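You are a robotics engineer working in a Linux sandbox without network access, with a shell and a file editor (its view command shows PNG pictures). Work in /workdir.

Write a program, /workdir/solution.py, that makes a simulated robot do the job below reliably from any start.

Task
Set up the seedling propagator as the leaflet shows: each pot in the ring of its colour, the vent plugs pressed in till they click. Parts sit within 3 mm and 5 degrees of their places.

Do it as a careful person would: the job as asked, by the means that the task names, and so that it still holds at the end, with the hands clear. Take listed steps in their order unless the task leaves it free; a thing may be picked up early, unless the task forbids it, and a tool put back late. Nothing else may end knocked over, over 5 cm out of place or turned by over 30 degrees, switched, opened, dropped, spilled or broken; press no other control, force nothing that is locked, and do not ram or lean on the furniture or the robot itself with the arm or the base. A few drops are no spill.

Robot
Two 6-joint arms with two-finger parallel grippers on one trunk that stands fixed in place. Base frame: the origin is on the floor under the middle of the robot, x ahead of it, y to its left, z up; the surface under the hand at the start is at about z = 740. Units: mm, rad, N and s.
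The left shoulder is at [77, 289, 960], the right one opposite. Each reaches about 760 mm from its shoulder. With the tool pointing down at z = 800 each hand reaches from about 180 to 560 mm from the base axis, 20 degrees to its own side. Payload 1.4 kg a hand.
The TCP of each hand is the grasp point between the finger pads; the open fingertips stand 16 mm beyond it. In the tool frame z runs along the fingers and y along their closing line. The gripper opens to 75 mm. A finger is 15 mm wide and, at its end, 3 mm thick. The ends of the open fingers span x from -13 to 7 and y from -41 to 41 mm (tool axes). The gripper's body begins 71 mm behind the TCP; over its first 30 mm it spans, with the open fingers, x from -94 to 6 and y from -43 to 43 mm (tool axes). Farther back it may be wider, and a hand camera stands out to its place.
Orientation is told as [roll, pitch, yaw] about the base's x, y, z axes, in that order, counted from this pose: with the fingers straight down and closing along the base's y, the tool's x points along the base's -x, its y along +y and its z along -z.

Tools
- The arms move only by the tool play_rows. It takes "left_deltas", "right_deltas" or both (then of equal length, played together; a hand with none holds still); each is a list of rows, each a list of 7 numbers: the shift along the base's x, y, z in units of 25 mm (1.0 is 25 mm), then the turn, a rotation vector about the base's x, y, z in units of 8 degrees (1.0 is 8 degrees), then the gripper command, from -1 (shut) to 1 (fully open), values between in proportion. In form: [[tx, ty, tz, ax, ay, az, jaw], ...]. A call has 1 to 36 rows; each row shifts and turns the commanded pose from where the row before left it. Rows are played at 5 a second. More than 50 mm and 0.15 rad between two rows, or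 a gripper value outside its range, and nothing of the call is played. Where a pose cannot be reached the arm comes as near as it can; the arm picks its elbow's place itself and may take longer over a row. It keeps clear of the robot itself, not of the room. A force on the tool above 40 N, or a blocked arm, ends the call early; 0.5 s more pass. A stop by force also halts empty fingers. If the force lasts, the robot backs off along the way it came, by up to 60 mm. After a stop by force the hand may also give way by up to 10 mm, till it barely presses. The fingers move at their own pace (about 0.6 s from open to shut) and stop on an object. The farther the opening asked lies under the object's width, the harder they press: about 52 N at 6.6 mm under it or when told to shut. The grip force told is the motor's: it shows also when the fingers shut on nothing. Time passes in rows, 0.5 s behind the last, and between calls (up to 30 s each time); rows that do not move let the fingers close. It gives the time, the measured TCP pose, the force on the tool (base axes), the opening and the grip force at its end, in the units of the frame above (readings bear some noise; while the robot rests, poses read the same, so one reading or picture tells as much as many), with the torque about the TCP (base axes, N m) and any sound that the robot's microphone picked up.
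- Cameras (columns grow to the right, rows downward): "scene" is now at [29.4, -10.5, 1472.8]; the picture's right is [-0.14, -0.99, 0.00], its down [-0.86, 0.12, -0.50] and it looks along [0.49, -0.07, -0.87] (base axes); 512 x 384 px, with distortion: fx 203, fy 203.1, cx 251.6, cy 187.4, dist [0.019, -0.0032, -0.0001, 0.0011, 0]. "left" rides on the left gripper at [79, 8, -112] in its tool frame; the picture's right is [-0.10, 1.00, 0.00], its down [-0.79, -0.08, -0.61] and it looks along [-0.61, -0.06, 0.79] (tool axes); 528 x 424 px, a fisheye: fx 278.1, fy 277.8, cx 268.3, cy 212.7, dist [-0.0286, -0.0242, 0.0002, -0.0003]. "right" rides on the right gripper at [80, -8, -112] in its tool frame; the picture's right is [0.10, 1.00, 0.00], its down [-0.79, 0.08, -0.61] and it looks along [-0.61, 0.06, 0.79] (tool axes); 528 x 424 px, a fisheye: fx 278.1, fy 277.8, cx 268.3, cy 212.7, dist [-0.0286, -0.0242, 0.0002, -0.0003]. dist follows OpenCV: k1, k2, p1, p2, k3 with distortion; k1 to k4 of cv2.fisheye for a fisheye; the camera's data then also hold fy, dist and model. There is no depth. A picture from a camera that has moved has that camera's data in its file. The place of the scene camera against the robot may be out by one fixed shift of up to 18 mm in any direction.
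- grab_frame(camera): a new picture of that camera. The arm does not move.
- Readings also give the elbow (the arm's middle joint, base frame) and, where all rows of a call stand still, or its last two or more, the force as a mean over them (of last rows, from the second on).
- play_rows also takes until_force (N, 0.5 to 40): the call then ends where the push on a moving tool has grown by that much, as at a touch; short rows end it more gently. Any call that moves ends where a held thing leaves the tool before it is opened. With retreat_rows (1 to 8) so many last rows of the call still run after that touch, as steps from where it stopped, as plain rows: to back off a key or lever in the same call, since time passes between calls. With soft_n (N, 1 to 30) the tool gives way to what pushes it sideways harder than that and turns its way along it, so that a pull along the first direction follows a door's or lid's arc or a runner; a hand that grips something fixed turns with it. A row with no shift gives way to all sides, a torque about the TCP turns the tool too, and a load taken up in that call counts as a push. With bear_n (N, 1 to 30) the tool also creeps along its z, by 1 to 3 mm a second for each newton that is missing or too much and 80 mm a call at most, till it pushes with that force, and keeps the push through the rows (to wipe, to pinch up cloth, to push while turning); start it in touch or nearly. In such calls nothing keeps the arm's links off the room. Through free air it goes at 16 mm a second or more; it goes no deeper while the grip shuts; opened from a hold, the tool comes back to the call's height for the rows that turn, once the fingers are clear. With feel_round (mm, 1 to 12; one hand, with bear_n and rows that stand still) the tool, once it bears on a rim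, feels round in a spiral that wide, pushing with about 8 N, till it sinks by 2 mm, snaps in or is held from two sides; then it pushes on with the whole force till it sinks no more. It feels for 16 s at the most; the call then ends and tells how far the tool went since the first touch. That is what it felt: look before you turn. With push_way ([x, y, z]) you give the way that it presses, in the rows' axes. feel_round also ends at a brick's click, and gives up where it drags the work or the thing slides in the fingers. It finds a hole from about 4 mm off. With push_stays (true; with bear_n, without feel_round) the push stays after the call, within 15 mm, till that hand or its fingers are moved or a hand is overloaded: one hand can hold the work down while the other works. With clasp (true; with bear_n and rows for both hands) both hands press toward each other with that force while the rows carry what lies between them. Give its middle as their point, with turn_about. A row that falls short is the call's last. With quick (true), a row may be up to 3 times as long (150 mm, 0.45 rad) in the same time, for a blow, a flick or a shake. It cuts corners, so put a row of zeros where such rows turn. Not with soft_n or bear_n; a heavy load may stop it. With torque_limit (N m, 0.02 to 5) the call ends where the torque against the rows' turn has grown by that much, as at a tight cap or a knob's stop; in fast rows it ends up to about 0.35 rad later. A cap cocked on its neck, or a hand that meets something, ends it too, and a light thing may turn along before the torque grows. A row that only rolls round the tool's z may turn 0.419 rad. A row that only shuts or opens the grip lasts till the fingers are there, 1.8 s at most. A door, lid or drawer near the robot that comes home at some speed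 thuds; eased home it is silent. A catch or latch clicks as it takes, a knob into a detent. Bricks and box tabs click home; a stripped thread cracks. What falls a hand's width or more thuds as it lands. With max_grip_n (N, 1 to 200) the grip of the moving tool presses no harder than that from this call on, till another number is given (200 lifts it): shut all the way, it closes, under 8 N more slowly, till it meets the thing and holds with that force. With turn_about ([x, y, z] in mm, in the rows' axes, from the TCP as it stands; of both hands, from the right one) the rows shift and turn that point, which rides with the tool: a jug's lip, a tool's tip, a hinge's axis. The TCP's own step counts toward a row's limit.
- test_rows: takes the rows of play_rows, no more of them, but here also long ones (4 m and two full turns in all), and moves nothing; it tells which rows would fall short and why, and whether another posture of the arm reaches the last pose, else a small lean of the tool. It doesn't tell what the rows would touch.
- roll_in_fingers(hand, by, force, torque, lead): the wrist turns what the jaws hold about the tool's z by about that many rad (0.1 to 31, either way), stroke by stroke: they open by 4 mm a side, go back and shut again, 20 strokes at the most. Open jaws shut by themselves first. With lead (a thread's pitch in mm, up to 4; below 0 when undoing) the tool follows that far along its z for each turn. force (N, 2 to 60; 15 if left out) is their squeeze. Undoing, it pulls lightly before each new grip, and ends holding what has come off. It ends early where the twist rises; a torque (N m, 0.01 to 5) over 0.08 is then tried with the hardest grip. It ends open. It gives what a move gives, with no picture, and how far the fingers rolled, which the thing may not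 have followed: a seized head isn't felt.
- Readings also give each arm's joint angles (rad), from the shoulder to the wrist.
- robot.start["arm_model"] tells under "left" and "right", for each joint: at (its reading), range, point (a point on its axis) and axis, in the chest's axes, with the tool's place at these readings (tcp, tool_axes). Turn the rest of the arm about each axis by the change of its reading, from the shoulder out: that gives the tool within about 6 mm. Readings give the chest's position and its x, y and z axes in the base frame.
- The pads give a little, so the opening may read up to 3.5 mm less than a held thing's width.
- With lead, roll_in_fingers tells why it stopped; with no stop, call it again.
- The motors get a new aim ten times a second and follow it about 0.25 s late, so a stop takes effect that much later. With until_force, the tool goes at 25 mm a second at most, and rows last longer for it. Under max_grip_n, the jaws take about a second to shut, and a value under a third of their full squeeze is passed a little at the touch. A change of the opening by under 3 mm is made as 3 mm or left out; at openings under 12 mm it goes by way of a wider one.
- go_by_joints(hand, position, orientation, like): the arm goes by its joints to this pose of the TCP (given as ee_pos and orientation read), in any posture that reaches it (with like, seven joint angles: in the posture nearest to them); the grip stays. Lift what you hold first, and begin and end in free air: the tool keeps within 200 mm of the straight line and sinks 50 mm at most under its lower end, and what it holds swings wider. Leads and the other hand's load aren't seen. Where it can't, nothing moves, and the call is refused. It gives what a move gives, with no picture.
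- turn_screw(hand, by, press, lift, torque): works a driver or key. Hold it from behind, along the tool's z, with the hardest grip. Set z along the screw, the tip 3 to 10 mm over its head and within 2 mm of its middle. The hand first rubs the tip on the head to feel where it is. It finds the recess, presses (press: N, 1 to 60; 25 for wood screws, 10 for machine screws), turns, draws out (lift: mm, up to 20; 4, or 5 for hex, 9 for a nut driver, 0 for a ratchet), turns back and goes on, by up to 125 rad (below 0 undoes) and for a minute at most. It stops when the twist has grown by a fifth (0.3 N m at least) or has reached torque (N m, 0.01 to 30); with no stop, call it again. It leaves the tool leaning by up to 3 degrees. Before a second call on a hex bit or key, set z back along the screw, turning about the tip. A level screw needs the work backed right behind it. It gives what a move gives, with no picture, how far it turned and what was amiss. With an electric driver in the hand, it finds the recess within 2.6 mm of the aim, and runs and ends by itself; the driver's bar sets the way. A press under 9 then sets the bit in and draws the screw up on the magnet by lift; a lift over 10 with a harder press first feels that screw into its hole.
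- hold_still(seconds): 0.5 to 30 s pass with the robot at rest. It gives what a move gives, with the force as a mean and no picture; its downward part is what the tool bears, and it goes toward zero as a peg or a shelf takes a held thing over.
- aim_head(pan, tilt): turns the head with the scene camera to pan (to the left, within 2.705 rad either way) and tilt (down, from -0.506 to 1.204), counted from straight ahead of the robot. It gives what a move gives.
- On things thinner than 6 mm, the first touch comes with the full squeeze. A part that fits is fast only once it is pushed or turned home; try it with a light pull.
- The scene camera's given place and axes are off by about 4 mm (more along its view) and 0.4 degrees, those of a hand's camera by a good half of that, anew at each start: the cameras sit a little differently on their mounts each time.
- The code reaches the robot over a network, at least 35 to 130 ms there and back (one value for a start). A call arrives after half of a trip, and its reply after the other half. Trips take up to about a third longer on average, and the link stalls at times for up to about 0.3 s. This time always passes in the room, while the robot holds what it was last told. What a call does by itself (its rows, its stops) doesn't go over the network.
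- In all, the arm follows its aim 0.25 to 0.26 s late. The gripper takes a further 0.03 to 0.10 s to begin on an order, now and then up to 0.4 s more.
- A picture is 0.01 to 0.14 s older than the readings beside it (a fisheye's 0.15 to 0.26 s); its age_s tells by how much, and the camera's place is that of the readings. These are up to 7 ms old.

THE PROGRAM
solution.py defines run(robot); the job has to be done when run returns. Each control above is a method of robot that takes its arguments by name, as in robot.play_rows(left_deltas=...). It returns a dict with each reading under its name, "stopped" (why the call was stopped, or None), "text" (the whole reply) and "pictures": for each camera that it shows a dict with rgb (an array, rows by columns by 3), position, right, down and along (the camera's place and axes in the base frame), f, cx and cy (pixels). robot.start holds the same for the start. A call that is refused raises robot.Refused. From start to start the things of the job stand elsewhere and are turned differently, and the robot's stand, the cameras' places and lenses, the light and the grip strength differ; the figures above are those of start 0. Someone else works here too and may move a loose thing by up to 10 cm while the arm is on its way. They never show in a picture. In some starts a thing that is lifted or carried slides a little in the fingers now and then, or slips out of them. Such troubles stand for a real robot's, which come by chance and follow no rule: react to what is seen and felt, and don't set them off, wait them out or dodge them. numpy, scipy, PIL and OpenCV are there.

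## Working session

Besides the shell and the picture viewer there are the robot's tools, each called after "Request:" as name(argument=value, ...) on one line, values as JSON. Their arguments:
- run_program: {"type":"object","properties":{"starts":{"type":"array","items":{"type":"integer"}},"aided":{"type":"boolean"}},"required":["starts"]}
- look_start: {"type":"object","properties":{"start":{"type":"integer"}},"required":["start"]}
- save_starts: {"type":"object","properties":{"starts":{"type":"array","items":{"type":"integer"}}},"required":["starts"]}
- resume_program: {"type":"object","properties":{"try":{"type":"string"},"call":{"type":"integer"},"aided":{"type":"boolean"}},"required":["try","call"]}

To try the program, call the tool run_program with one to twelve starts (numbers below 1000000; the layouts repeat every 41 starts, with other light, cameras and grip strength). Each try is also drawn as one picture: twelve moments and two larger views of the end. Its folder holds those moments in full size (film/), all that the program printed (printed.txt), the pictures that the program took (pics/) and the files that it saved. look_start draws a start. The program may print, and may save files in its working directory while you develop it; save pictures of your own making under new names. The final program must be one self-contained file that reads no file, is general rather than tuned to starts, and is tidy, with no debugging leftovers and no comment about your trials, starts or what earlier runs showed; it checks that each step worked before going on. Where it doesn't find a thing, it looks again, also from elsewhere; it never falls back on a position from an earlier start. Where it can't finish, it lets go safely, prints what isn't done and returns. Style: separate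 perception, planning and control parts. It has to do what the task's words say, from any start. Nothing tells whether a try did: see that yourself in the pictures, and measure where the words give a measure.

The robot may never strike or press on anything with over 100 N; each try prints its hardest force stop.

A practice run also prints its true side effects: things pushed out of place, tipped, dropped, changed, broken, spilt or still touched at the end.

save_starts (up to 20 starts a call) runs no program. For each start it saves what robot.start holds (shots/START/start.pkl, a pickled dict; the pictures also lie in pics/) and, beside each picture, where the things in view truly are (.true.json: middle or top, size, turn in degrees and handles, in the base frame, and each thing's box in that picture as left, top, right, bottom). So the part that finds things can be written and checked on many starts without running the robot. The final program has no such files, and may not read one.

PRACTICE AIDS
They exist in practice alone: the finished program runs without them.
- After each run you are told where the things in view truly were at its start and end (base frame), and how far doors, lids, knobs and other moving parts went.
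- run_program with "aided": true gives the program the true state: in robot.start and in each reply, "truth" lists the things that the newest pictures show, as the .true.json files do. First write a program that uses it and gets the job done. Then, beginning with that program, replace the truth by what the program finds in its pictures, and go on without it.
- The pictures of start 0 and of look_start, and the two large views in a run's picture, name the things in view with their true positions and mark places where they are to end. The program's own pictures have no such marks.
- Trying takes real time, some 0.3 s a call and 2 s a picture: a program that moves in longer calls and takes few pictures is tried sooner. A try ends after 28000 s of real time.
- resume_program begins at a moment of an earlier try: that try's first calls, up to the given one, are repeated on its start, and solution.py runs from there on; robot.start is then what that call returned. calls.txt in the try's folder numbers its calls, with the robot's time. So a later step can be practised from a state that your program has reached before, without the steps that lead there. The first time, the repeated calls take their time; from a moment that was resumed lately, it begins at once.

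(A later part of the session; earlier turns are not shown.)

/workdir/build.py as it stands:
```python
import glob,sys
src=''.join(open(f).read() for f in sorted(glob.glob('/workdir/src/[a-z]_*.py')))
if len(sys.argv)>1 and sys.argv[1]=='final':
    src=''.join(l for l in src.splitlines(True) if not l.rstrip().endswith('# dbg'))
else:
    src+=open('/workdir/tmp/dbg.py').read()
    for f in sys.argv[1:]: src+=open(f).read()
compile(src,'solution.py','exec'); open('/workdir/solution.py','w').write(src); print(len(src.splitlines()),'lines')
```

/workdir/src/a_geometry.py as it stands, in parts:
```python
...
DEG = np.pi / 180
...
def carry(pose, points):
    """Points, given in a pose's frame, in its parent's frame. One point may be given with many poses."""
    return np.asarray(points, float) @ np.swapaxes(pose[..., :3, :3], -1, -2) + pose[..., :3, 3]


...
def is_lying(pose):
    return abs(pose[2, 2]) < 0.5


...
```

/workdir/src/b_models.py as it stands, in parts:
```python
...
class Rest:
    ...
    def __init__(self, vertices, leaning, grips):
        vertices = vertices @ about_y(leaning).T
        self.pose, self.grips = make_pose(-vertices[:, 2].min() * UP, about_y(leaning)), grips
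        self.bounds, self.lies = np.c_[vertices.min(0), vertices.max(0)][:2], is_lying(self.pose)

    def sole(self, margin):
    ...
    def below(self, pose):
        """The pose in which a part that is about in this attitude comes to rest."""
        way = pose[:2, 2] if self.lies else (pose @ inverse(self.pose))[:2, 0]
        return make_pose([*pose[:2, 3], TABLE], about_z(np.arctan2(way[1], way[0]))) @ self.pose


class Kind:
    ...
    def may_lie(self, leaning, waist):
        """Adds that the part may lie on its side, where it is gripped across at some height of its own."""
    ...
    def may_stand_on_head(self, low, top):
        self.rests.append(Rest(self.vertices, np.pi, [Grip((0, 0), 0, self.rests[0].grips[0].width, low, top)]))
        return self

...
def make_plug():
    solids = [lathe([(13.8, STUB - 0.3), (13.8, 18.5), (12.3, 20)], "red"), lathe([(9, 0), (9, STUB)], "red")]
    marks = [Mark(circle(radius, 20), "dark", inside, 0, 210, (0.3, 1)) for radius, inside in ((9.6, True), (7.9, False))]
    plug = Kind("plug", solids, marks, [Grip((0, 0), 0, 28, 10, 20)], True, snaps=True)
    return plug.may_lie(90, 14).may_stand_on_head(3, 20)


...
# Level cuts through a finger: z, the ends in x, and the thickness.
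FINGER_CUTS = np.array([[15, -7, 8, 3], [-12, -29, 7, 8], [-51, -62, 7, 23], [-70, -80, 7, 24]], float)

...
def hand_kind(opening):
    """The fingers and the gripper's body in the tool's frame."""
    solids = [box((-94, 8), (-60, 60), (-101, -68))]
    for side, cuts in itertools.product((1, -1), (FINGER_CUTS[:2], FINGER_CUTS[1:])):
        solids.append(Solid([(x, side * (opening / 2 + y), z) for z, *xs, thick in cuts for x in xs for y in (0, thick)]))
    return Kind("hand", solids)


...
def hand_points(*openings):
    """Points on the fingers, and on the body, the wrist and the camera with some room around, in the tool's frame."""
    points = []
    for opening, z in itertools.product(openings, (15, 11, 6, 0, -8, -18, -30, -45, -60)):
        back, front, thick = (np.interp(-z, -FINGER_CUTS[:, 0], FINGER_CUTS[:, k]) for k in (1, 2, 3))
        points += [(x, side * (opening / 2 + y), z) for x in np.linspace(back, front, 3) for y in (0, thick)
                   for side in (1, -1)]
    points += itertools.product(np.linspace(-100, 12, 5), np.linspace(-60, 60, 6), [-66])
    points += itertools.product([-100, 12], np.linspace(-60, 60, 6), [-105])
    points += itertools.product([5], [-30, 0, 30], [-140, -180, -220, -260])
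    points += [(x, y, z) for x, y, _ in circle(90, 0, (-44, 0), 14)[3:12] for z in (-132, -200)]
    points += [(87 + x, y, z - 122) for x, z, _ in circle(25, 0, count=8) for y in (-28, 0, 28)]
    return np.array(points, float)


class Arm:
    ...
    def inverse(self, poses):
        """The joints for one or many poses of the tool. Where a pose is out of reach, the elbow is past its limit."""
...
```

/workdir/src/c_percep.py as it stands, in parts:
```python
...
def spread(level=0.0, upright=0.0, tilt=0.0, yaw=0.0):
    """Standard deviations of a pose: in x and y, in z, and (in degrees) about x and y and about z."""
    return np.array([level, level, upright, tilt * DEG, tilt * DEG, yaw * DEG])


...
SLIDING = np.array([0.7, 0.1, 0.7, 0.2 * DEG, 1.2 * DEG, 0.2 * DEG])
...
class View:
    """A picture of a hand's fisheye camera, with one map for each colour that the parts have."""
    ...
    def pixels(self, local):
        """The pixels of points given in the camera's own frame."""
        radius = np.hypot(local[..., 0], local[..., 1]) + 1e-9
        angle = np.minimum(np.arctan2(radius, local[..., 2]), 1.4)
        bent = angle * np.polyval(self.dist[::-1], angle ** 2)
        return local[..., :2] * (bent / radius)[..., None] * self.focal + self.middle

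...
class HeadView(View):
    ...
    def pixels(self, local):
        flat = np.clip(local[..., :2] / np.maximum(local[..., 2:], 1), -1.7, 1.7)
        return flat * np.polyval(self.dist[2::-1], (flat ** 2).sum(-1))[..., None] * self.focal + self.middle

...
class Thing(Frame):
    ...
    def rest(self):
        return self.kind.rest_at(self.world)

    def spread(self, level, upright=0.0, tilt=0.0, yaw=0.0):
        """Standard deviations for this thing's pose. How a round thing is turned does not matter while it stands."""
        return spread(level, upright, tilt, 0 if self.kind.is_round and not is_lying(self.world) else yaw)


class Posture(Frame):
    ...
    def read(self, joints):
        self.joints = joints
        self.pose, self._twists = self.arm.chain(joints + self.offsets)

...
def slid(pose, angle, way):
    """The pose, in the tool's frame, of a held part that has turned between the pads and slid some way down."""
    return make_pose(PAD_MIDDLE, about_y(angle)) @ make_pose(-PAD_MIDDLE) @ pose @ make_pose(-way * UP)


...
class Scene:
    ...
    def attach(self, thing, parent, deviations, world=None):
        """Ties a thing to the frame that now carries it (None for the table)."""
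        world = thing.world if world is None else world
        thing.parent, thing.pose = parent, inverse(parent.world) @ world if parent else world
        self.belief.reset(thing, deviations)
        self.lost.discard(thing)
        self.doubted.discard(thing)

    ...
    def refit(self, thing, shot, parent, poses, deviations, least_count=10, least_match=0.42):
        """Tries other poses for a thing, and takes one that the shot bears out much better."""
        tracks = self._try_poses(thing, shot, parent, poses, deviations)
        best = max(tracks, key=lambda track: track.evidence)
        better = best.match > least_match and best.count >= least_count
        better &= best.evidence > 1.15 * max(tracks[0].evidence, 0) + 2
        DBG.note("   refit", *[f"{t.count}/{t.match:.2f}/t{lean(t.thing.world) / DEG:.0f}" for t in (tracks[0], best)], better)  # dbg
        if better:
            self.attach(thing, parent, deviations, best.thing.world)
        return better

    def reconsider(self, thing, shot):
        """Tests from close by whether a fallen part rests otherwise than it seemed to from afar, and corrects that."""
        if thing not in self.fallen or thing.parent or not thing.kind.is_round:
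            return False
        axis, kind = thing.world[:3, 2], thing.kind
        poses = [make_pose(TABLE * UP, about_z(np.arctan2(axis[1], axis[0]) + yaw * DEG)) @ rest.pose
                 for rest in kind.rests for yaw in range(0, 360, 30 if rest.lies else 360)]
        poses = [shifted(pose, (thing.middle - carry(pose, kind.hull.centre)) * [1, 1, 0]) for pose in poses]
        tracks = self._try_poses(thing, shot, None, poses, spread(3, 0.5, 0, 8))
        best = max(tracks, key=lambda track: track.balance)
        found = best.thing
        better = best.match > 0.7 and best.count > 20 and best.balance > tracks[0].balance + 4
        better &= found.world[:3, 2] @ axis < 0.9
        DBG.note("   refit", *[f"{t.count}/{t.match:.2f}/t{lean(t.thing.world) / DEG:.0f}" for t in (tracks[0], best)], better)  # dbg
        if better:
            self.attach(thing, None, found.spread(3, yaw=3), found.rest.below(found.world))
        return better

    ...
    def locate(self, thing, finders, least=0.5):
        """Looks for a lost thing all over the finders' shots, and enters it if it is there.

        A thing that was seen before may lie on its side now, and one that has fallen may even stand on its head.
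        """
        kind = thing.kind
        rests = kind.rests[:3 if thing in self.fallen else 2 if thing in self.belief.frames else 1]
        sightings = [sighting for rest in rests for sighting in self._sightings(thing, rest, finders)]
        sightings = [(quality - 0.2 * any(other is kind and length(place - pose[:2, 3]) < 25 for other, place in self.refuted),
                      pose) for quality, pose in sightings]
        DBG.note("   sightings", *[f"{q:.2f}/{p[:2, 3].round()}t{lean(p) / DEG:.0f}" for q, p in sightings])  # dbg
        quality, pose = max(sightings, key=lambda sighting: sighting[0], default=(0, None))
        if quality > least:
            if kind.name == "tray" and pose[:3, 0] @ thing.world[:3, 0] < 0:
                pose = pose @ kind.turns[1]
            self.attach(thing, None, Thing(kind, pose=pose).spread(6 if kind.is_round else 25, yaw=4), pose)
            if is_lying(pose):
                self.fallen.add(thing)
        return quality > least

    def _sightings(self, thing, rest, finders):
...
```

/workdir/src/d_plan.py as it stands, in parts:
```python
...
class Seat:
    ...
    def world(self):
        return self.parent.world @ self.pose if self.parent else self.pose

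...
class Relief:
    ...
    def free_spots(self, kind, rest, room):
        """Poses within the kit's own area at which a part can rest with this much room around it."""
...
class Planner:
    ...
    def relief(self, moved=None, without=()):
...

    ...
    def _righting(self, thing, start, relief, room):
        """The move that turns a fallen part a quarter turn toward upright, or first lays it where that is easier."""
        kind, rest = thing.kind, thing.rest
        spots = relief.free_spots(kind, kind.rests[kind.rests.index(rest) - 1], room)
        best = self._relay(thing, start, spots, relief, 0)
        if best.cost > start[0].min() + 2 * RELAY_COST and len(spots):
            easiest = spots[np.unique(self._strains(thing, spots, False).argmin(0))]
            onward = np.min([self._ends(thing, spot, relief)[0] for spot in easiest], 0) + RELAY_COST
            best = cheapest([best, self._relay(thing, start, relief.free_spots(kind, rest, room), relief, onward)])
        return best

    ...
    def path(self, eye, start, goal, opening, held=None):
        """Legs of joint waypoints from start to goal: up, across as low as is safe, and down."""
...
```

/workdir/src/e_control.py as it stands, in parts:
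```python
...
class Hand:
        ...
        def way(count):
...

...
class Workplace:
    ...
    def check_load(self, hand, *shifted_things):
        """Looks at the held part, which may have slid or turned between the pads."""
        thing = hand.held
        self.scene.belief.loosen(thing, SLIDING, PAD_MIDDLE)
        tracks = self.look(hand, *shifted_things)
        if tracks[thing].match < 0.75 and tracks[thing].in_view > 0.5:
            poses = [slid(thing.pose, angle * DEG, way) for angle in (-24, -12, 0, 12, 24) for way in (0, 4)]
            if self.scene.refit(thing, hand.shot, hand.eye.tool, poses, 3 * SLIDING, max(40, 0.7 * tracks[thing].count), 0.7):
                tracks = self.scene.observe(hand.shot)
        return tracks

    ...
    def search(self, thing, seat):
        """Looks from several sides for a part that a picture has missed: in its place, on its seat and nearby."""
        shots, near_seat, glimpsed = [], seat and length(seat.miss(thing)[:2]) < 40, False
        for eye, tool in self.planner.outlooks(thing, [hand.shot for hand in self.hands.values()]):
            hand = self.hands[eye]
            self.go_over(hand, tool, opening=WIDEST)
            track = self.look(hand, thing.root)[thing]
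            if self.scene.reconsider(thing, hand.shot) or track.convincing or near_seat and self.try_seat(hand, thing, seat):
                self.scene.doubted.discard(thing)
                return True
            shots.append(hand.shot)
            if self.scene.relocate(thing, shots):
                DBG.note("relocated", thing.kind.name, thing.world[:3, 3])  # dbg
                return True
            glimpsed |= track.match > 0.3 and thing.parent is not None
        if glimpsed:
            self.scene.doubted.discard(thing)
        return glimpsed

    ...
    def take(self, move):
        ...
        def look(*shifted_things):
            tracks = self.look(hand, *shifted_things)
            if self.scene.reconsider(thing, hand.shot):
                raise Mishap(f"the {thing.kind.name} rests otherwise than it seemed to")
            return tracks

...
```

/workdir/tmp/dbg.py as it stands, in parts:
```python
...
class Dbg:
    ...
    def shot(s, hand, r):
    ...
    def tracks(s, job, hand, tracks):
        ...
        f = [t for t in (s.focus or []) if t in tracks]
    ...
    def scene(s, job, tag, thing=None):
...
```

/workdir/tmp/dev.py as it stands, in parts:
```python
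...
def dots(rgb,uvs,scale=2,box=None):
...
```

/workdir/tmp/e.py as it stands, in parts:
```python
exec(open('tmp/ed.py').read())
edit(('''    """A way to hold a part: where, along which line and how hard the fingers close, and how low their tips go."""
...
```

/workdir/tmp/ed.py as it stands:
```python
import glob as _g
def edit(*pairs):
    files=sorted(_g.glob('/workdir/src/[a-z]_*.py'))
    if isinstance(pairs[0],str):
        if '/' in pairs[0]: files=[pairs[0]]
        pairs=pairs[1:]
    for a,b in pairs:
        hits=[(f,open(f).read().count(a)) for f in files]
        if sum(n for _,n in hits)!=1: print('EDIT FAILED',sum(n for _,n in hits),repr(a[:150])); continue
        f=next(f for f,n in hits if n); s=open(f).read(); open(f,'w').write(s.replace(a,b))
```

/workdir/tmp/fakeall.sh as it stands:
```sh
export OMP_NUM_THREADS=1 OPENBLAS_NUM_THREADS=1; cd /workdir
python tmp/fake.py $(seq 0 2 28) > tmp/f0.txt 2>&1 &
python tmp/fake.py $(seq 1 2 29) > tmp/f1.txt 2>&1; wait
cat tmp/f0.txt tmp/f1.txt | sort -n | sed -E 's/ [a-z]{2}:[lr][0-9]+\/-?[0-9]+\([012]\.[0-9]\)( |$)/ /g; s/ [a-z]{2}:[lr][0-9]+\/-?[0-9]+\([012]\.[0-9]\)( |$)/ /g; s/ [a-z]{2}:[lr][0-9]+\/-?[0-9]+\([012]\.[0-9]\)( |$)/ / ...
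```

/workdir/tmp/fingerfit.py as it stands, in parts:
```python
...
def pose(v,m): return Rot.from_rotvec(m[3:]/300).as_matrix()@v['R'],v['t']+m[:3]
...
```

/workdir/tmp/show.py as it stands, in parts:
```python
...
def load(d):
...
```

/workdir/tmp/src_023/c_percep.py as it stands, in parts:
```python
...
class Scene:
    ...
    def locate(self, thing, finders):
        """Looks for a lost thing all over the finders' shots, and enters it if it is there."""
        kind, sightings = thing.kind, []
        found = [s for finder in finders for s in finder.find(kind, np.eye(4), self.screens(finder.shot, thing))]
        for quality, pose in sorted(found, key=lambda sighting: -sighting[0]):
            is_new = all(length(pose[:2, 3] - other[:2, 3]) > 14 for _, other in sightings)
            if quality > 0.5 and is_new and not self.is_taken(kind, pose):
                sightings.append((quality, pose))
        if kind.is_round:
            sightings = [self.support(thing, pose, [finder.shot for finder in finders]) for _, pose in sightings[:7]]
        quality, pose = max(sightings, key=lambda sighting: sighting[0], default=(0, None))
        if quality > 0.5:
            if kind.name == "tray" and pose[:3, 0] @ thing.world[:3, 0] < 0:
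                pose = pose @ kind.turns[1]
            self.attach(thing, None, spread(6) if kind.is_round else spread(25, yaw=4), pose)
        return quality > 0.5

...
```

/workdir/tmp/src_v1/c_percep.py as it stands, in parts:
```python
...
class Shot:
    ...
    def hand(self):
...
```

Request:
run_program(starts=[3], aided=true)

```text
start 3: the program ran to its end; ended at 413 s after 241 calls; force stops 0; side effects: none; picture: runs/033_start3/film.png
truly, at the start (base frame, mm): green water tray middle [369.0, 18.0, 757.0], turned 99.0 degrees; grey pot rack middle [487.0, -209.0, 762.0], turned 9.0 degrees; clear dome middle [481.0, 266.0, 790.0], turned -12.0 degrees; orange seedling pot middle [218.0, -24.0, 774.0], turned -53.0 degrees; white seedling pot middle [539.0, 108.0, 773.0], turned 93.0 degrees; blue seedling pot middle [349.0, -322.0, 774.0], turned -42.0 degrees; yellow seedling pot middle [508.0, -322.0, 773.0], turned 95.0 degrees; black gauge tube middle [303.0, 191.0, 762.0], turned 166.0 degrees; orange float middle [224.0, 143.0, 773.0], turned 108.0 degrees; red vent plug middle [314.0, 271.0, 750.0], turned 133.0 degrees; red vent plug middle [267.0, 379.0, 750.0], turned -50.0 degrees; sealed seedling dish middle [295.0, 470.0, 748.0], turned 90.0 degrees; moss brick middle [415.0, 470.0, 748.0], turned -2.0 degrees
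truly, at the end (base frame, mm): green water tray middle [369.0, 18.0, 757.0], turned 99.0 degrees; grey pot rack middle [487.0, -209.0, 762.0], turned 9.0 degrees; clear dome middle [481.0, 266.0, 790.0], turned -12.0 degrees; orange seedling pot middle [218.0, -24.0, 774.0], turned -53.0 degrees; white seedling pot middle [539.0, 108.0, 773.0], turned 93.0 degrees; blue seedling pot middle [349.0, -322.0, 774.0], turned -42.0 degrees; yellow seedling pot middle [508.0, -322.0, 773.0], turned 95.0 degrees; black gauge tube middle [304.0, 190.0, 762.0], turned 167.0 degrees; orange float middle [224.0, 143.0, 773.0], turned 108.0 degrees; red vent plug middle [315.0, 270.0, 750.0], turned 133.0 degrees; red vent plug middle [267.0, 379.0, 750.0], turned -50.0 degrees; moss brick middle [415.0, 470.0, 748.0], turned -2.0 degrees; sealed seedling dish middle [295.0, 470.0, 748.0], turned 90.0 degrees; propagator leaflet middle [735.0, 37.0, 873.0], turned -89.0 degrees; white seedling box right side middle [356.0, 563.0, 741.0], turned to 0.0 degrees (shut 90.0, open 0.0); white seedling box right back ear middle [443.0, 563.0, 741.0], turned to 0.0 degrees (shut 90.0, open 0.0)
truly, parts that move: white seedling box right front ear turns from 90 (shut) to 0 (open) degrees: -0 at the start, -0 to -0 on the way, -0 at the end; white seedling box right side turns from 90 (shut) to 0 (open) degrees: 0 at the start, 0 to 0 on the way, 0 at the end; white seedling box inner wall turns from 90 (shut) to 0 (open) degrees: 0 at the start, 0 to 0 on the way, 0 at the end; white seedling box right back ear turns from 90 (shut) to 0 (open) degrees: 0 at the start, 0 to 0 on the way, 0 at the end; white seedling box right lid wing turns from 90 (shut) to 0 (open) degrees: 0 at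 the start, 0 to 0 on the way, 0 at the end; white seedling box wall top turns from 90 (shut) to 0 (open) degrees: -0 at the start, -0 to -0 on the way, -0 at the end
right -45 tool [242.2 -98.2 766.3] up in tool [0.704, 0.006, -0.71] depth 26.3 model 24.0 seen 342 [(np.float64(765.6), np.float64(1.5), np.float64(2.3)), (np.float64(764.9), np.float64(2.9), np.float64(2.5)), (np.float64(764.7), np.float64(4.6), np.float64(5.8))]
right -52 tool [ 281.1 -339.1  779.6] up in tool [0.788, -0.0, -0.616] depth 39.6 model 38.2 seen 161 [(np.float64(779.5), np.float64(-0.7), np.float64(3.3)), (np.float64(779.6), np.float64(1.5), np.float64(0.8)), (np.float64(779.4), np.float64(3.2), np.float64(4.7))]
right -60 tool [ 280.1 -360.5  794.6] up in tool [0.87, 0.011, -0.492] depth 54.6 model 55.2 seen 77 [(np.float64(795.2), np.float64(-0.4), np.float64(1.1)), (np.float64(794.0), np.float64(0.4), np.float64(-0.7)), (np.float64(794.6), np.float64(3.0), np.float64(3.6))]
right -70 tool [ 282.2 -358.   816.5] up in tool [0.944, 0.02, -0.33] depth 76.5 model 83.0 seen 58 [(np.float64(812.2), np.float64(11.5), np.float64(2.0)), (np.float64(813.8), np.float64(15.0), np.float64(2.9)), (np.float64(814.1), np.float64(17.4), np.float64(4.2))]
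left -45 tool [241.1 241.2 767.9] up in tool [0.708, -0.004, -0.706] depth 27.9 model 24.5 seen 278 [(np.float64(767.5), np.float64(-0.6), np.float64(2.4)), (np.float64(767.3), np.float64(1.2), np.float64(2.0)), (np.float64(767.5), np.float64(3.5), np.float64(6.9))]
left -52 tool [260.4 219.7 785.1] up in tool [0.792, -0.006, -0.61] depth 45.1 model 39.3 seen 398 [(np.float64(785.3), np.float64(1.1), np.float64(0.6)), (np.float64(784.7), np.float64(2.6), np.float64(2.2)), (np.float64(784.0), np.float64(3.9), np.float64(4.1))]
left -60 tool [ 437.9 -159.6  794.3] up in tool [0.871, -0.003, -0.492] depth 54.3 model 54.8 seen 875 [(np.float64(794.4), np.float64(2.8), np.float64(2.1)), (np.float64(794.3), np.float64(4.7), np.float64(3.0)), (np.float64(794.6), np.float64(7.0), np.float64(3.8))]
left -70 tool [242.5 160.4 810.3] up in tool [0.943, 0.013, -0.333] depth 70.3 model 82.4 seen 657 [(np.float64(807.4), np.float64(0.7), np.float64(2.6)), (np.float64(807.7), np.float64(2.9), np.float64(2.5)), (np.float64(808.0), np.float64(5.2), np.float64(3.4))]
```

```bash
cd /workdir && export OMP_NUM_THREADS=1 && python - <<'E'
exec(open('tmp/dev.py').read())
L=pickle.load(open('runs/033_start3/log.pkl','rb'))
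side=[e for e in L if e[0]=='side'][-1]; shot=[e for e in L if e[0]=='shot'][-1]
f=sorted(glob.glob('runs/033_start3/pics/*left.png'),key=lambda f:int(os.path.basename(f).split('_')[0]))[-1]
p=dict(shot[5]); p['rgb']=cv2.imread(f)[...,::-1]; v=View(p,side[1])
px=v.pixels(carry(inverse(side[1])@side[2],hand_points(46)))
c=v.pixels(carry(inverse(side[1])@side[2],[[-94,43,-56],[-94,-43,-56]]))
cv2.imwrite('tmp/m.png',dots(np.clip(p['rgb']*1.6,0,255),[(px,(0,0,255)),(c,(0,255,0))],3,(100,0,450,260)))
E
```

```text
(no output)
```

View /workdir/tmp/m.png

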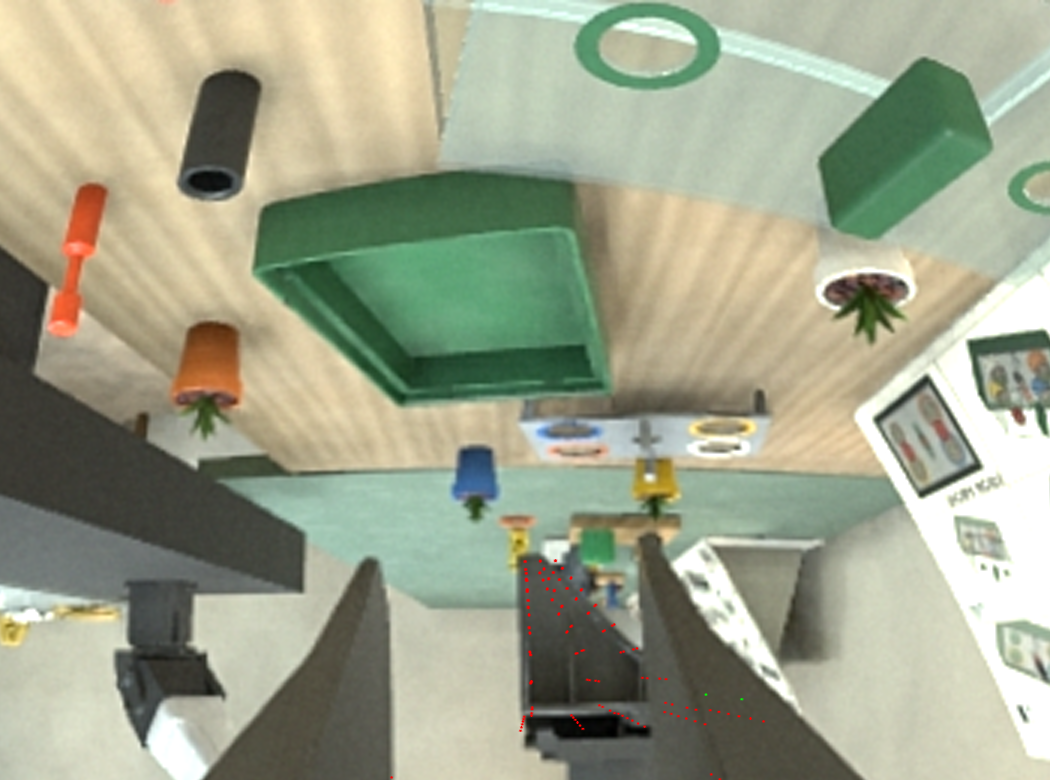

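```bash
cd /workdir && export OMP_NUM_THREADS=1 OPENBLAS_NUM_THREADS=1 && cp -r src tmp/src_032 && python - <<'E'
exec(open('tmp/ed.py').read())
edit(
('    return abs(pose[2, 2]) < 0.5','    return abs(pose[2, 2]) < 0.75'),
('FINGER_CUTS = np.array([[15, -7, 8, 3], [-12, -29, 7, 8], [-51, -62, 7, 23], [-70, -80, 7, 24]], float)',
 'FINGER_CUTS = np.array([[15, -7, 8, 3], [-12, -29, 7, 8], [-33, -50, 7, 16], [-55, -94, 7, 24], [-70, -94, 7, 24]])'),
('(FINGER_CUTS[:2], FINGER_CUTS[1:])):','(FINGER_CUTS[:2], FINGER_CUTS[1:3], FINGER_CUTS[2:])):'),
('(15, 11, 6, 0, -8, -18, -30, -45, -60)):','(15, 11, 6, 0, -8, -18, -30, -42)):'),
('    points += itertools.product(np.linspace(-100, 12, 5), np.linspace(-60, 60, 6), [-66])\n',
 '    points += [(x, y, z) for x, z in np.linspace([-97, -55], [12, -63], 5) for y in np.linspace(-60, 60, 6)]\n'),
('    return plug.may_lie(90, 14).may_stand_on_head(3, 20)','    return plug.may_lie(90, 14).may_lie(50, 13).may_stand_on_head(3, 20)'),
('        spots = relief.free_spots(kind, kind.rests[kind.rests.index(rest) - 1], room)',
 '        spots = relief.free_spots(kind, kind.rests[1 if rest.is_upturned else 0], room)'),
('''        self.bounds, self.lies = np.c_[vertices.min(0), vertices.max(0)][:2], is_lying(self.pose)
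''','''        self.bounds = np.c_[vertices.min(0), vertices.max(0)][:2]
        self.lies, self.is_upturned = is_lying(self.pose), leaning == np.pi
'''),
('''        rests = kind.rests[:3 if thing in self.fallen else 2 if thing in self.belief.frames else 1]
''','''        rests = [rest for rest in kind.rests if thing in self.fallen or not rest.is_upturned]
        rests = rests if thing in self.belief.frames else rests[:1]
'''),
('''    def reconsider(self, thing, shot):
        """Tests from close by whether a fallen part rests otherwise than it seemed to from afar, and corrects that."""
        if thing not in self.fallen or thing.parent or not thing.kind.is_round:
            return False
''','''    def reconsider(self, track, shot):
        """Tests from close by whether a small part that has fallen, or that matches badly, rests in another way."""
        thing = track.thing
        if thing.parent or not thing.kind.is_round or thing not in self.fallen and track.match > 0.6:
            return False
'''),
('''        if better:
            self.attach(thing, None, found.spread(3, yaw=3), found.rest.below(found.world))
''','''        if better:
            self.attach(thing, None, found.spread(3, yaw=3), found.rest.below(found.world))
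            self.fallen.add(thing)
'''),
('if self.scene.reconsider(thing, hand.shot) or track.convincing','if self.scene.reconsider(track, hand.shot) or track.convincing'),
('            if self.scene.reconsider(thing, hand.shot):','            if self.scene.reconsider(tracks[thing], hand.shot):'),
('''        if tracks[thing].match < 0.75 and tracks[thing].in_view > 0.5:
            poses = [slid(thing.pose, angle * DEG, way) for angle in (-24, -12, 0, 12, 24) for way in (0, 4)]
            if self.scene.refit(thing, hand.shot, hand.eye.tool, poses, 3 * SLIDING, max(40, 0.7 * tracks[thing].count), 0.7):
''','''        track = tracks[thing]
        if track.match < 0.75 and track.in_view > 0.5:
            most = 96 if thing.kind.is_round and track.match < 0.5 else 24
            poses = [slid(thing.pose, angle * DEG, way) for angle in range(-most, most + 1, 12) for way in (0, 4)]
            if self.scene.refit(thing, hand.shot, hand.eye.tool, poses, 3 * SLIDING, max(40, 0.7 * track.count), 0.7):
'''),
)
E
cat tmp/recon.py | head -40
```

```text
# replays reconsider on the pictures before each grasp of round parts; prints changes against the true tilt
import sys; args=sys.argv[1:]; __name__='x'
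exec(open('/workdir/tmp/show.py').read())
import re
class DBG:
    def note(*a): DBG.last=a[1:]
tot=0
for run in args:
    S=load('runs/'+run); T=open(f'runs/{run}/dbg.txt').read()
    for blk in T.split(' MOVE ')[1:]:
        name=re.match(r'(.*?) (left|right)',blk)[1]
        if name in('rack','tray','dome'): continue
        for n in map(int,re.findall(r' #(\d+) ',blk.split(' closed ')[0].split('MISHAP')[0])):
            s=S[n]; things=[Thing(KINDS[k],pose=T_) for k,T_,*_ in s['things']]
            own=min((t for t in things if t.kind.name==name),key=lambda t:length(t.middle-s['tool'][:3,3]))
            sc=Scene(things); sc.lost=set(); sc.fallen={own}; sc.screens=lambda shot,th:[t for t in things if t is not th]+[Thing(hand_kind(round(s['opening'])),pose=s['tool'])]
            class Sh: view=view_of(s); camera=s['cam']
            t0=time.time(); r=sc.reconsider(own,Sh); tot+=1
            tt=min((t for t in s['truth'] if NAMES.get(t['name'])==name),key=lambda t:length(own.middle-t['centre']),default={'tilt':None})
            if r or (tt['tilt'] is not None and abs(tt['tilt']-lean(own.world)/DEG)>30): print(run,n,name,DBG.last,'true tilt',tt['tilt'],f'{time.time()-t0:.1f}s')
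print(tot)
```

```bash
cd /workdir && export OMP_NUM_THREADS=1 OPENBLAS_NUM_THREADS=1 && sed -i 's/r=sc.reconsider(own,Sh)/r=sc.reconsider(Track(own),Sh)/' tmp/recon.py && (python tmp/recon.py 032_start3 > tmp/r0.txt 2>&1 & python tmp/recon.py 032_start16 032_start12 029_start45 029_start50 > tmp/r1.txt 2>&1; wait); cat tmp/r0.txt; echo; cat tmp/r1.txt
```

```text
032_start3 20 tube ('79/0.75/t0', '78/0.81/t180', np.True_) true tilt 0 0.2s
032_start3 43 plug ('32/1.00/t0', '39/0.96/t50', np.True_) true tilt 0 0.4s
032_start3 194 plug ('36/0.62/t0', '36/1.00/t50', np.True_) true tilt 49 0.3s
032_start3 195 plug ('108/0.28/t0', '52/0.86/t50', np.True_) true tilt 49 0.4s
032_start3 196 plug ('107/0.30/t0', '51/0.92/t50', np.True_) true tilt 49 0.4s
032_start3 197 plug ('121/0.25/t0', '58/0.82/t50', np.True_) true tilt 49 0.4s
032_start3 198 plug ('121/0.26/t0', '58/0.82/t50', np.True_) true tilt 49 0.4s
032_start3 200 plug ('36/0.65/t0', '36/1.00/t50', np.True_) true tilt 49 0.3s
032_start3 201 plug ('107/0.40/t0', '94/0.85/t50', np.True_) true tilt 49 0.4s
032_start3 202 plug ('107/0.39/t0', '93/0.84/t50', np.True_) true tilt 49 0.4s
032_start3 203 plug ('115/0.40/t0', '103/0.78/t50', np.True_) true tilt 49 0.4s
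032_start3 204 plug ('115/0.41/t0', '57/0.96/t50', np.True_) true tilt 49 0.4s
032_start3 243 plug ('36/0.66/t1', '38/1.00/t50', np.True_) true tilt 49 0.3s
032_start3 244 plug ('110/0.39/t1', '98/0.79/t50', np.True_) true tilt 49 0.4s
032_start3 245 plug ('110/0.37/t1', '98/0.80/t50', np.True_) true tilt 49 0.4s
032_start3 246 plug ('118/0.36/t1', '105/0.84/t50', np.True_) true tilt 49 0.4s
032_start3 247 plug ('118/0.36/t1', '104/0.83/t50', np.True_) true tilt 49 0.4s
032_start3 249 plug ('39/0.48/t0', '38/1.00/t90', np.True_) true tilt 90 0.3s
032_start3 250 plug ('111/0.33/t0', '96/0.75/t90', np.True_) true tilt 90 0.4s
032_start3 251 plug ('111/0.35/t0', '51/0.95/t90', np.True_) true tilt 90 0.4s
032_start3 252 plug ('109/0.27/t0', '56/0.98/t90', np.True_) true tilt 90 0.4s
032_start3 253 plug ('110/0.22/t0', '56/0.97/t90', np.True_) true tilt 90 0.4s
032_start3 255 plug ('35/0.48/t0', '35/0.86/t90', np.True_) true tilt 90 0.3s
032_start3 256 plug ('109/0.35/t0', '50/0.84/t90', np.True_) true tilt 90 0.4s
032_start3 257 plug ('109/0.34/t0', '51/0.83/t90', np.True_) true tilt 90 0.4s
032_start3 258 plug ('121/0.26/t0', '56/0.83/t90', np.True_) true tilt 90 0.4s
032_start3 259 plug ('121/0.29/t0', '56/0.82/t90', np.True_) true tilt 90 0.4s
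032_start3 261 plug ('35/0.40/t0', '35/0.96/t90', np.True_) true tilt 90 0.3s
032_start3 262 plug ('35/0.41/t0', '35/0.95/t90', np.True_) true tilt 90 0.3s
032_start3 264 plug ('83/0.45/t0', '39/0.98/t90', np.True_) true tilt 90 0.4s
032_start3 265 plug ('104/0.30/t0', '54/0.89/t90', np.True_) true tilt 90 0.4s
032_start3 266 plug ('104/0.29/t0', '53/0.83/t90', np.True_) true tilt 90 0.4s
032_start3 267 plug ('106/0.30/t0', '58/0.82/t90', np.True_) true tilt 90 0.4s
032_start3 268 plug ('105/0.29/t0', '58/0.80/t90', np.True_) true tilt 90 0.4s
032_start3 270 plug ('86/0.36/t0', '75/0.73/t90', np.True_) true tilt 90 0.4s
032_start3 271 plug ('86/0.41/t0', '75/0.72/t90', np.True_) true tilt 90 0.4s
032_start3 273 plug ('37/0.36/t0', '37/0.93/t90', np.True_) true tilt 90 0.3s
032_start3 274 plug ('37/0.33/t0', '37/0.95/t90', np.True_) true tilt 90 0.3s
032_start3 276 plug ('33/0.64/t0', '34/0.99/t90', np.True_) true tilt 90 0.5s
032_start3 277 plug ('109/0.33/t0', '49/0.95/t90', np.True_) true tilt 90 0.4s
032_start3 278 plug ('109/0.34/t1', '49/0.95/t90', np.True_) true tilt 90 0.4s
032_start3 279 plug ('122/0.31/t1', '57/0.91/t90', np.True_) true tilt 90 0.4s
032_start3 280 plug ('122/0.30/t1', '57/0.95/t90', np.True_) true tilt 90 0.4s
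032_start3 282 plug ('37/0.40/t1', '37/0.96/t90', np.True_) true tilt 90 0.3s
032_start3 283 plug ('37/0.39/t1', '37/0.98/t90', np.True_) true tilt 90 0.3s
032_start3 285 plug ('88/0.55/t0', '89/0.91/t90', np.True_) true tilt 90 0.4s
032_start3 286 plug ('100/0.31/t0', '114/0.99/t90', np.True_) true tilt 90 0.5s
032_start3 287 plug ('100/0.33/t0', '114/0.97/t90', np.True_) true tilt 90 0.5s
032_start3 288 plug ('104/0.33/t0', '129/0.87/t90', np.True_) true tilt 90 0.5s
032_start3 289 plug ('104/0.29/t0', '128/0.86/t90', np.True_) true tilt 90 0.5s
032_start3 331 plug ('36/0.43/t0', '36/0.95/t90', np.True_) true tilt 90 0.3s
032_start3 332 plug ('36/0.41/t0', '36/0.94/t90', np.True_) true tilt 90 0.3s
032_start3 334 plug ('8/0.00/t0', '11/0.58/t90', np.False_) true tilt 49 0.1s
032_start3 335 plug ('8/0.00/t0', '11/0.56/t90', np.False_) true tilt 49 0.1s
032_start3 337 plug ('10/0.72/t0', '10/0.84/t50', np.False_) true tilt 49 0.3s
032_start3 338 plug ('0/0.00/t0', '0/0.00/t0', np.False_) true tilt 49 0.1s
032_start3 339 plug ('0/0.00/t0', '0/0.00/t0', np.False_) true tilt 49 0.1s
032_start3 340 plug ('0/0.00/t0', '0/0.00/t0', np.False_) true tilt 49 0.1s
032_start3 341 plug ('0/0.00/t0', '0/0.00/t0', np.False_) true tilt 49 0.1s
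032_start3 349 plug ('46/0.80/t180', '94/0.95/t50', np.True_) true tilt 48 0.4s
032_start3 350 plug ('34/0.60/t90', '35/0.98/t50', np.True_) true tilt 48 0.4s
032_start3 351 plug ('36/0.88/t90', '35/0.98/t50', np.True_) true tilt 48 0.3s
032_start3 352 plug ('50/0.51/t90', '49/0.88/t50', np.True_) true tilt 48 0.4s
032_start3 353 plug ('60/0.47/t90', '58/0.80/t50', np.True_) true tilt 48 0.4s
032_start3 388 plug ('36/0.65/t1', '37/1.00/t90', np.True_) true tilt 90 0.4s
032_start3 389 plug ('109/0.46/t1', '109/0.90/t90', np.True_) true tilt 90 0.5s
032_start3 390 plug ('109/0.47/t1', '110/0.90/t90', np.True_) true tilt 90 0.6s
032_start3 391 plug ('119/0.49/t1', '117/0.95/t90', np.True_) true tilt 90 0.5s
032_start3 436 plug ('39/0.62/t0', '40/0.97/t90', np.True_) true tilt 90 0.5s
032_start3 437 plug ('112/0.33/t0', '54/0.98/t90', np.True_) true tilt 90 0.5s
032_start3 438 plug ('111/0.35/t0', '55/0.98/t90', np.True_) true tilt 90 0.5s
032_start3 439 plug ('112/0.31/t0', '61/0.99/t90', np.True_) true tilt 90 0.4s
032_start3 440 plug ('111/0.30/t0', '60/0.93/t90', np.True_) true tilt 90 0.4s
032_start3 454 plug ('83/0.42/t0', '41/0.96/t90', np.True_) true tilt 90 0.4s
032_start3 455 plug ('83/0.44/t0', '41/0.97/t90', np.True_) true tilt 90 0.4s
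135

032_start16 79 tube ('72/1.00/t90', '83/1.00/t90', np.True_) true tilt 90 0.2s
032_start16 205 plug ('48/0.80/t180', '100/1.00/t90', np.True_) true tilt 90 0.4s
032_start12 164 plug ('33/0.36/t90', '34/0.98/t90', np.True_) true tilt 90 0.3s
172
```

```bash
cd /workdir && export OMP_NUM_THREADS=1 OPENBLAS_NUM_THREADS=1 && python - <<'E'
exec(open('tmp/ed.py').read())
edit(
('''        """Looks for a lost thing all over the finders' shots, and enters it if it is there.

        A thing that was seen before may lie on its side now, and one that has fallen may even stand on its head.
        """
        kind = thing.kind
        rests = [rest for rest in kind.rests if thing in self.fallen or not rest.is_upturned]
        rests = rests if thing in self.belief.frames else rests[:1]
        sightings = [sighting for rest in rests for sighting in self._sightings(thing, rest, finders)]
''','''        """Looks for a lost thing all over the finders' shots, and enters it if it is there."""
        kind = thing.kind
        sightings = [sighting for rest in self._rests(thing) for sighting in self._sightings(thing, rest, finders)]
'''),
('''    def reconsider(self, track, shot):
''','''    def _rests(self, thing):
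        """A thing that was seen before may lie on its side now, and one that has fallen may even stand on its head."""
        rests = [rest for rest in thing.kind.rests if thing in self.fallen or not rest.is_upturned]
        return rests if thing in self.belief.frames else rests[:1]

    def reconsider(self, track, shot):
'''),
('thing not in self.fallen and track.match > 0.6:','thing not in self.fallen and track.match > 0.7:'),
('                 for rest in kind.rests for yaw in range(0, 360, 30 if rest.lies else 360)]','                 for rest in self._rests(thing) for yaw in range(0, 360, 30 if rest.lies else 360)]'),
('''        better = best.match > 0.7 and best.count > 20 and best.balance > tracks[0].balance + 4
        better &= found.world[:3, 2] @ axis < 0.9
''','''        better = best.match > max(0.7, tracks[0].match - 0.02) and best.balance > tracks[0].balance + 4
        better &= best.count > 20 and found.world[:3, 2] @ axis < 0.9
'''),
)
E
python build.py && python tmp/smoke.py 028_start6 30 2 | tail -3; cat tmp/fake_lie.py | head -30; timeout 500 bash tmp/fakeall.sh | tail -32
```

```text
2248 lines
 132.4 closed 26 26
 132.4   #30 m2 rack 466/0.90 e[ 0.4 -4.4  0.6]y-0.4t0.1/0

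# planner on lying parts, perception stubbed: START seed
import sys; args=sys.argv[1:]; sys.argv=sys.argv[:1]+['lie']
src=open('/workdir/tmp/fake.py').read(); exec(src[:src.index('import io')])
import io
_sv=Scene.survey
def sv(self,shots,least=0):
    _sv(self,shots)
    for t in self.parts:
        if t.kind.name in('float','tube','plug','blue pot'):
            k=1 if t.kind.name!='plug' or rng.random()<.5 else 2
            p=make_pose(t.world[:3,3],about_z(rng.uniform(0,6.3)))@t.kind.rests[k].pose
            t.pose=shifted(p,(t.world[:3,3]-carry(p,t.kind.hull.centre))*[1,1,0])
            OUT.append(f'[{t.kind.name[:2]}{k} {t.pose[:2,3].round()} {np.degrees(np.arctan2(*t.pose[1::-1,2])).round()}]')
Scene.survey=sv
for n in map(int,args):
    rng=np.random.default_rng(n); R=Fake(n); t0=time.time(); OUT=[]; b=io.StringIO()
    with contextlib.redirect_stdout(b): run(R)
    print(n,'cpu',round(time.time()-t0),*OUT,*[l for l in b.getvalue().splitlines() if not l.startswith(('leaflet','The prop'))],flush=True)
0 sim 567  12 tr:r10/15(8.3)> do:l47/35(2.8) 
1 sim 516  7 or:r42/35(3.2) do:l47/40(9.0)> do:r47/35(3.0) 
2 sim 495  10 do:r13/35(2.7) 
3 sim 550  10 do:l47/10(0.0) 
4 sim 520  9 tu:r22/-25(5.3)> pl:l28/10(0.0) 
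5 sim 735  13 tr:r10/20(28.7)> bl:r42/10(3.2)> ye:r42/10(3.5)> ra:r26/45(6.8)> pl:l28/20(3.4)> do:l13/55(10.8)> pl:l28/20(4.2)> 
6 sim 534  11 ra:r26/25(4.1) do:l13/25(5.6)> 
7 sim 538  8 do:l47/25(0.9) 
8 sim 566  9 tr:r10/15(14.8)> do:l13/45(16.7)> do:r13/50(9.0)> 
9 sim 518  14 do:l47/25(0.8) 
10 sim 551  11 do:l13/25(1.0) pl:r28/-10(4.5) 
11 sim 528  9 do:l13/10(0.1) 
12 sim 484  14 ye:r42/40(4.6) 
13 sim 573  15 wh:r42/50(8.1)> do:l47/35(11.7)> do:l13/45(7.3) pl:l28/40(4.4)
14 sim 567  11 tr:r10/15(16.3)> ra:r7/40(4.3) do:l47/20(4.0)> 
15 sim 558  11 tr:l10/25(18.2)> ra:r26/40(7.6) or:r42/35(3.0) pl:l28/40(5.2)
16 sim 508  12 do:l13/40(5.1) 
17 sim 603  11 tu:l22/35(3.4) wh:l42/45(7.5) ye:r42/10(4.1)> do:l13/40(4.9) 
18 sim 494  11 do:l47/40(4.4) 
19 sim 525  11 do:l13/20(0.4) 
20 sim 512  9 do:l13/10(3.9)> 
21 sim 539  10 do:l13/15(0.2) 
22 sim 564  12 ra:r7/35(3.9) do:l47/25(4.0)> pl:r28/50(8.4)> 
23 sim 559  12 ye:r42/40(5.5)> 
24 sim 509  12 do:l47/10(0.0) 
25 sim 498  11 do:l13/20(0.7) 
26 sim 572  15 wh:r42/10(3.3)> ra:r16/45(20.2)> ye:r42/40(4.4) do:l13/45(8.2)> 
27 sim 527  11 ra:r26/25(3.7)> or:r42/35(3.3) 
28 sim 568  14 tu:r22/-45(5.7)> fl:r12/-50(5.7)> bl:r42/-10(3.6) 
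29 sim 472  11 or:r42/-10(5.0) 
```

```bash
cd /workdir && export OMP_NUM_THREADS=1 && cat > tmp/slips.py <<'E'
import glob,re,pickle,numpy as np
n=0
for d in sorted(glob.glob('runs/0[1-9]*')):
    try: T=open(d+'/dbg.txt').read().splitlines()
    except: continue
    if not any('END' in l for l in T[-2:]): continue
    n+=1; last=None
    for i,l in enumerate(T):
        if ' MOVE ' in l: mv=l
        if ' closed ' in l: last=float(l.split()[0])
        if 'STOPPED' in l and 'left the tool' in l or ('MISHAP' in l and 'slipped' in l):
            t=float(l.split()[0]); m=re.search(r'MOVE (.*) (left|right) w (\d+) tilt (\S+).*from \[(.*?)\] to \[(.*?)\]',mv)
            rel=[x for x in T[i:i+40] if 'relocated' in x][:1]
            print(d[5:],m[1],m[4],f'{t-last:.1f}s',m[5],'->',m[6],rel[0].split('relocated')[1] if rel else '')
print(n,'runs')
E
python tmp/slips.py
```

```text
017_start1 orange pot 40 2.4s  683. -244.  740. ->  502. -137.  744. 
023_start1 yellow pot 35 4.3s  656. -155.  740. ->  575. -250.  744. 
023_start14 dome 15 2.5s 574. 244. 740. -> 461.  92. 740. 
023_start14 dome 15 4.2s 571. 245. 740. -> 461.  92. 740. 
023_start5 yellow pot 25 2.8s  503. -394.  740. ->  626. -254.  745. 
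028_start0 rack 15 2.0s  478. -240.  740. -> 465.  22. 744. 
028_start0 white pot 25 9.3s  301. -336.  740. -> 500.  77. 744.  white pot [ 409.6 -234.4  755.2]
028_start0 white pot -41 11.1s  410. -234.  755. ->  418. -142.  740.  white pot [ 393.1 -182.8  755.2]
028_start0 orange pot 15 2.1s  282. -409.  740. -> 491. -35. 744. 
029_start48 rack 15 4.0s  491. -312.  740. -> 493. -20. 744. 
029_start50 dome 25 4.7s 543. 309. 740. -> 486. -23. 766. 
029_start70 white pot 10 4.2s  358. -515.  740. ->  483. -244.  744. 
029_start70 blue pot 10 1.7s  253. -403.  740. ->  428. -134.  744.  blue pot [ 226.8 -393.9  755.2]
030_start3 white pot 45 14.9s 541. 105. 740. ->  301. -232.  771.  blue pot [ 257.5 -299.9  740. ]
030_start3 tube 85 13.4s 320. 202. 751. -> 301. 200. 751.  tube [203.  214.6 750.9]
030_start3 tube -80 6.9s 293. 186. 751. -> 319. 164. 751. 
030_start3 tube 10 8.4s 258. 215. 739. -> 363.  29. 744. 
032_start3 orange pot -10 2.8s 221. -32. 740. -> 337.  65. 744.  orange pot [222.8 -38.3 755.2]
032_start3 plug 60 8.3s  386. -145.  754. ->  319. -196.  754.  plug [423.3 -91.1 740. ]
78 runs
```

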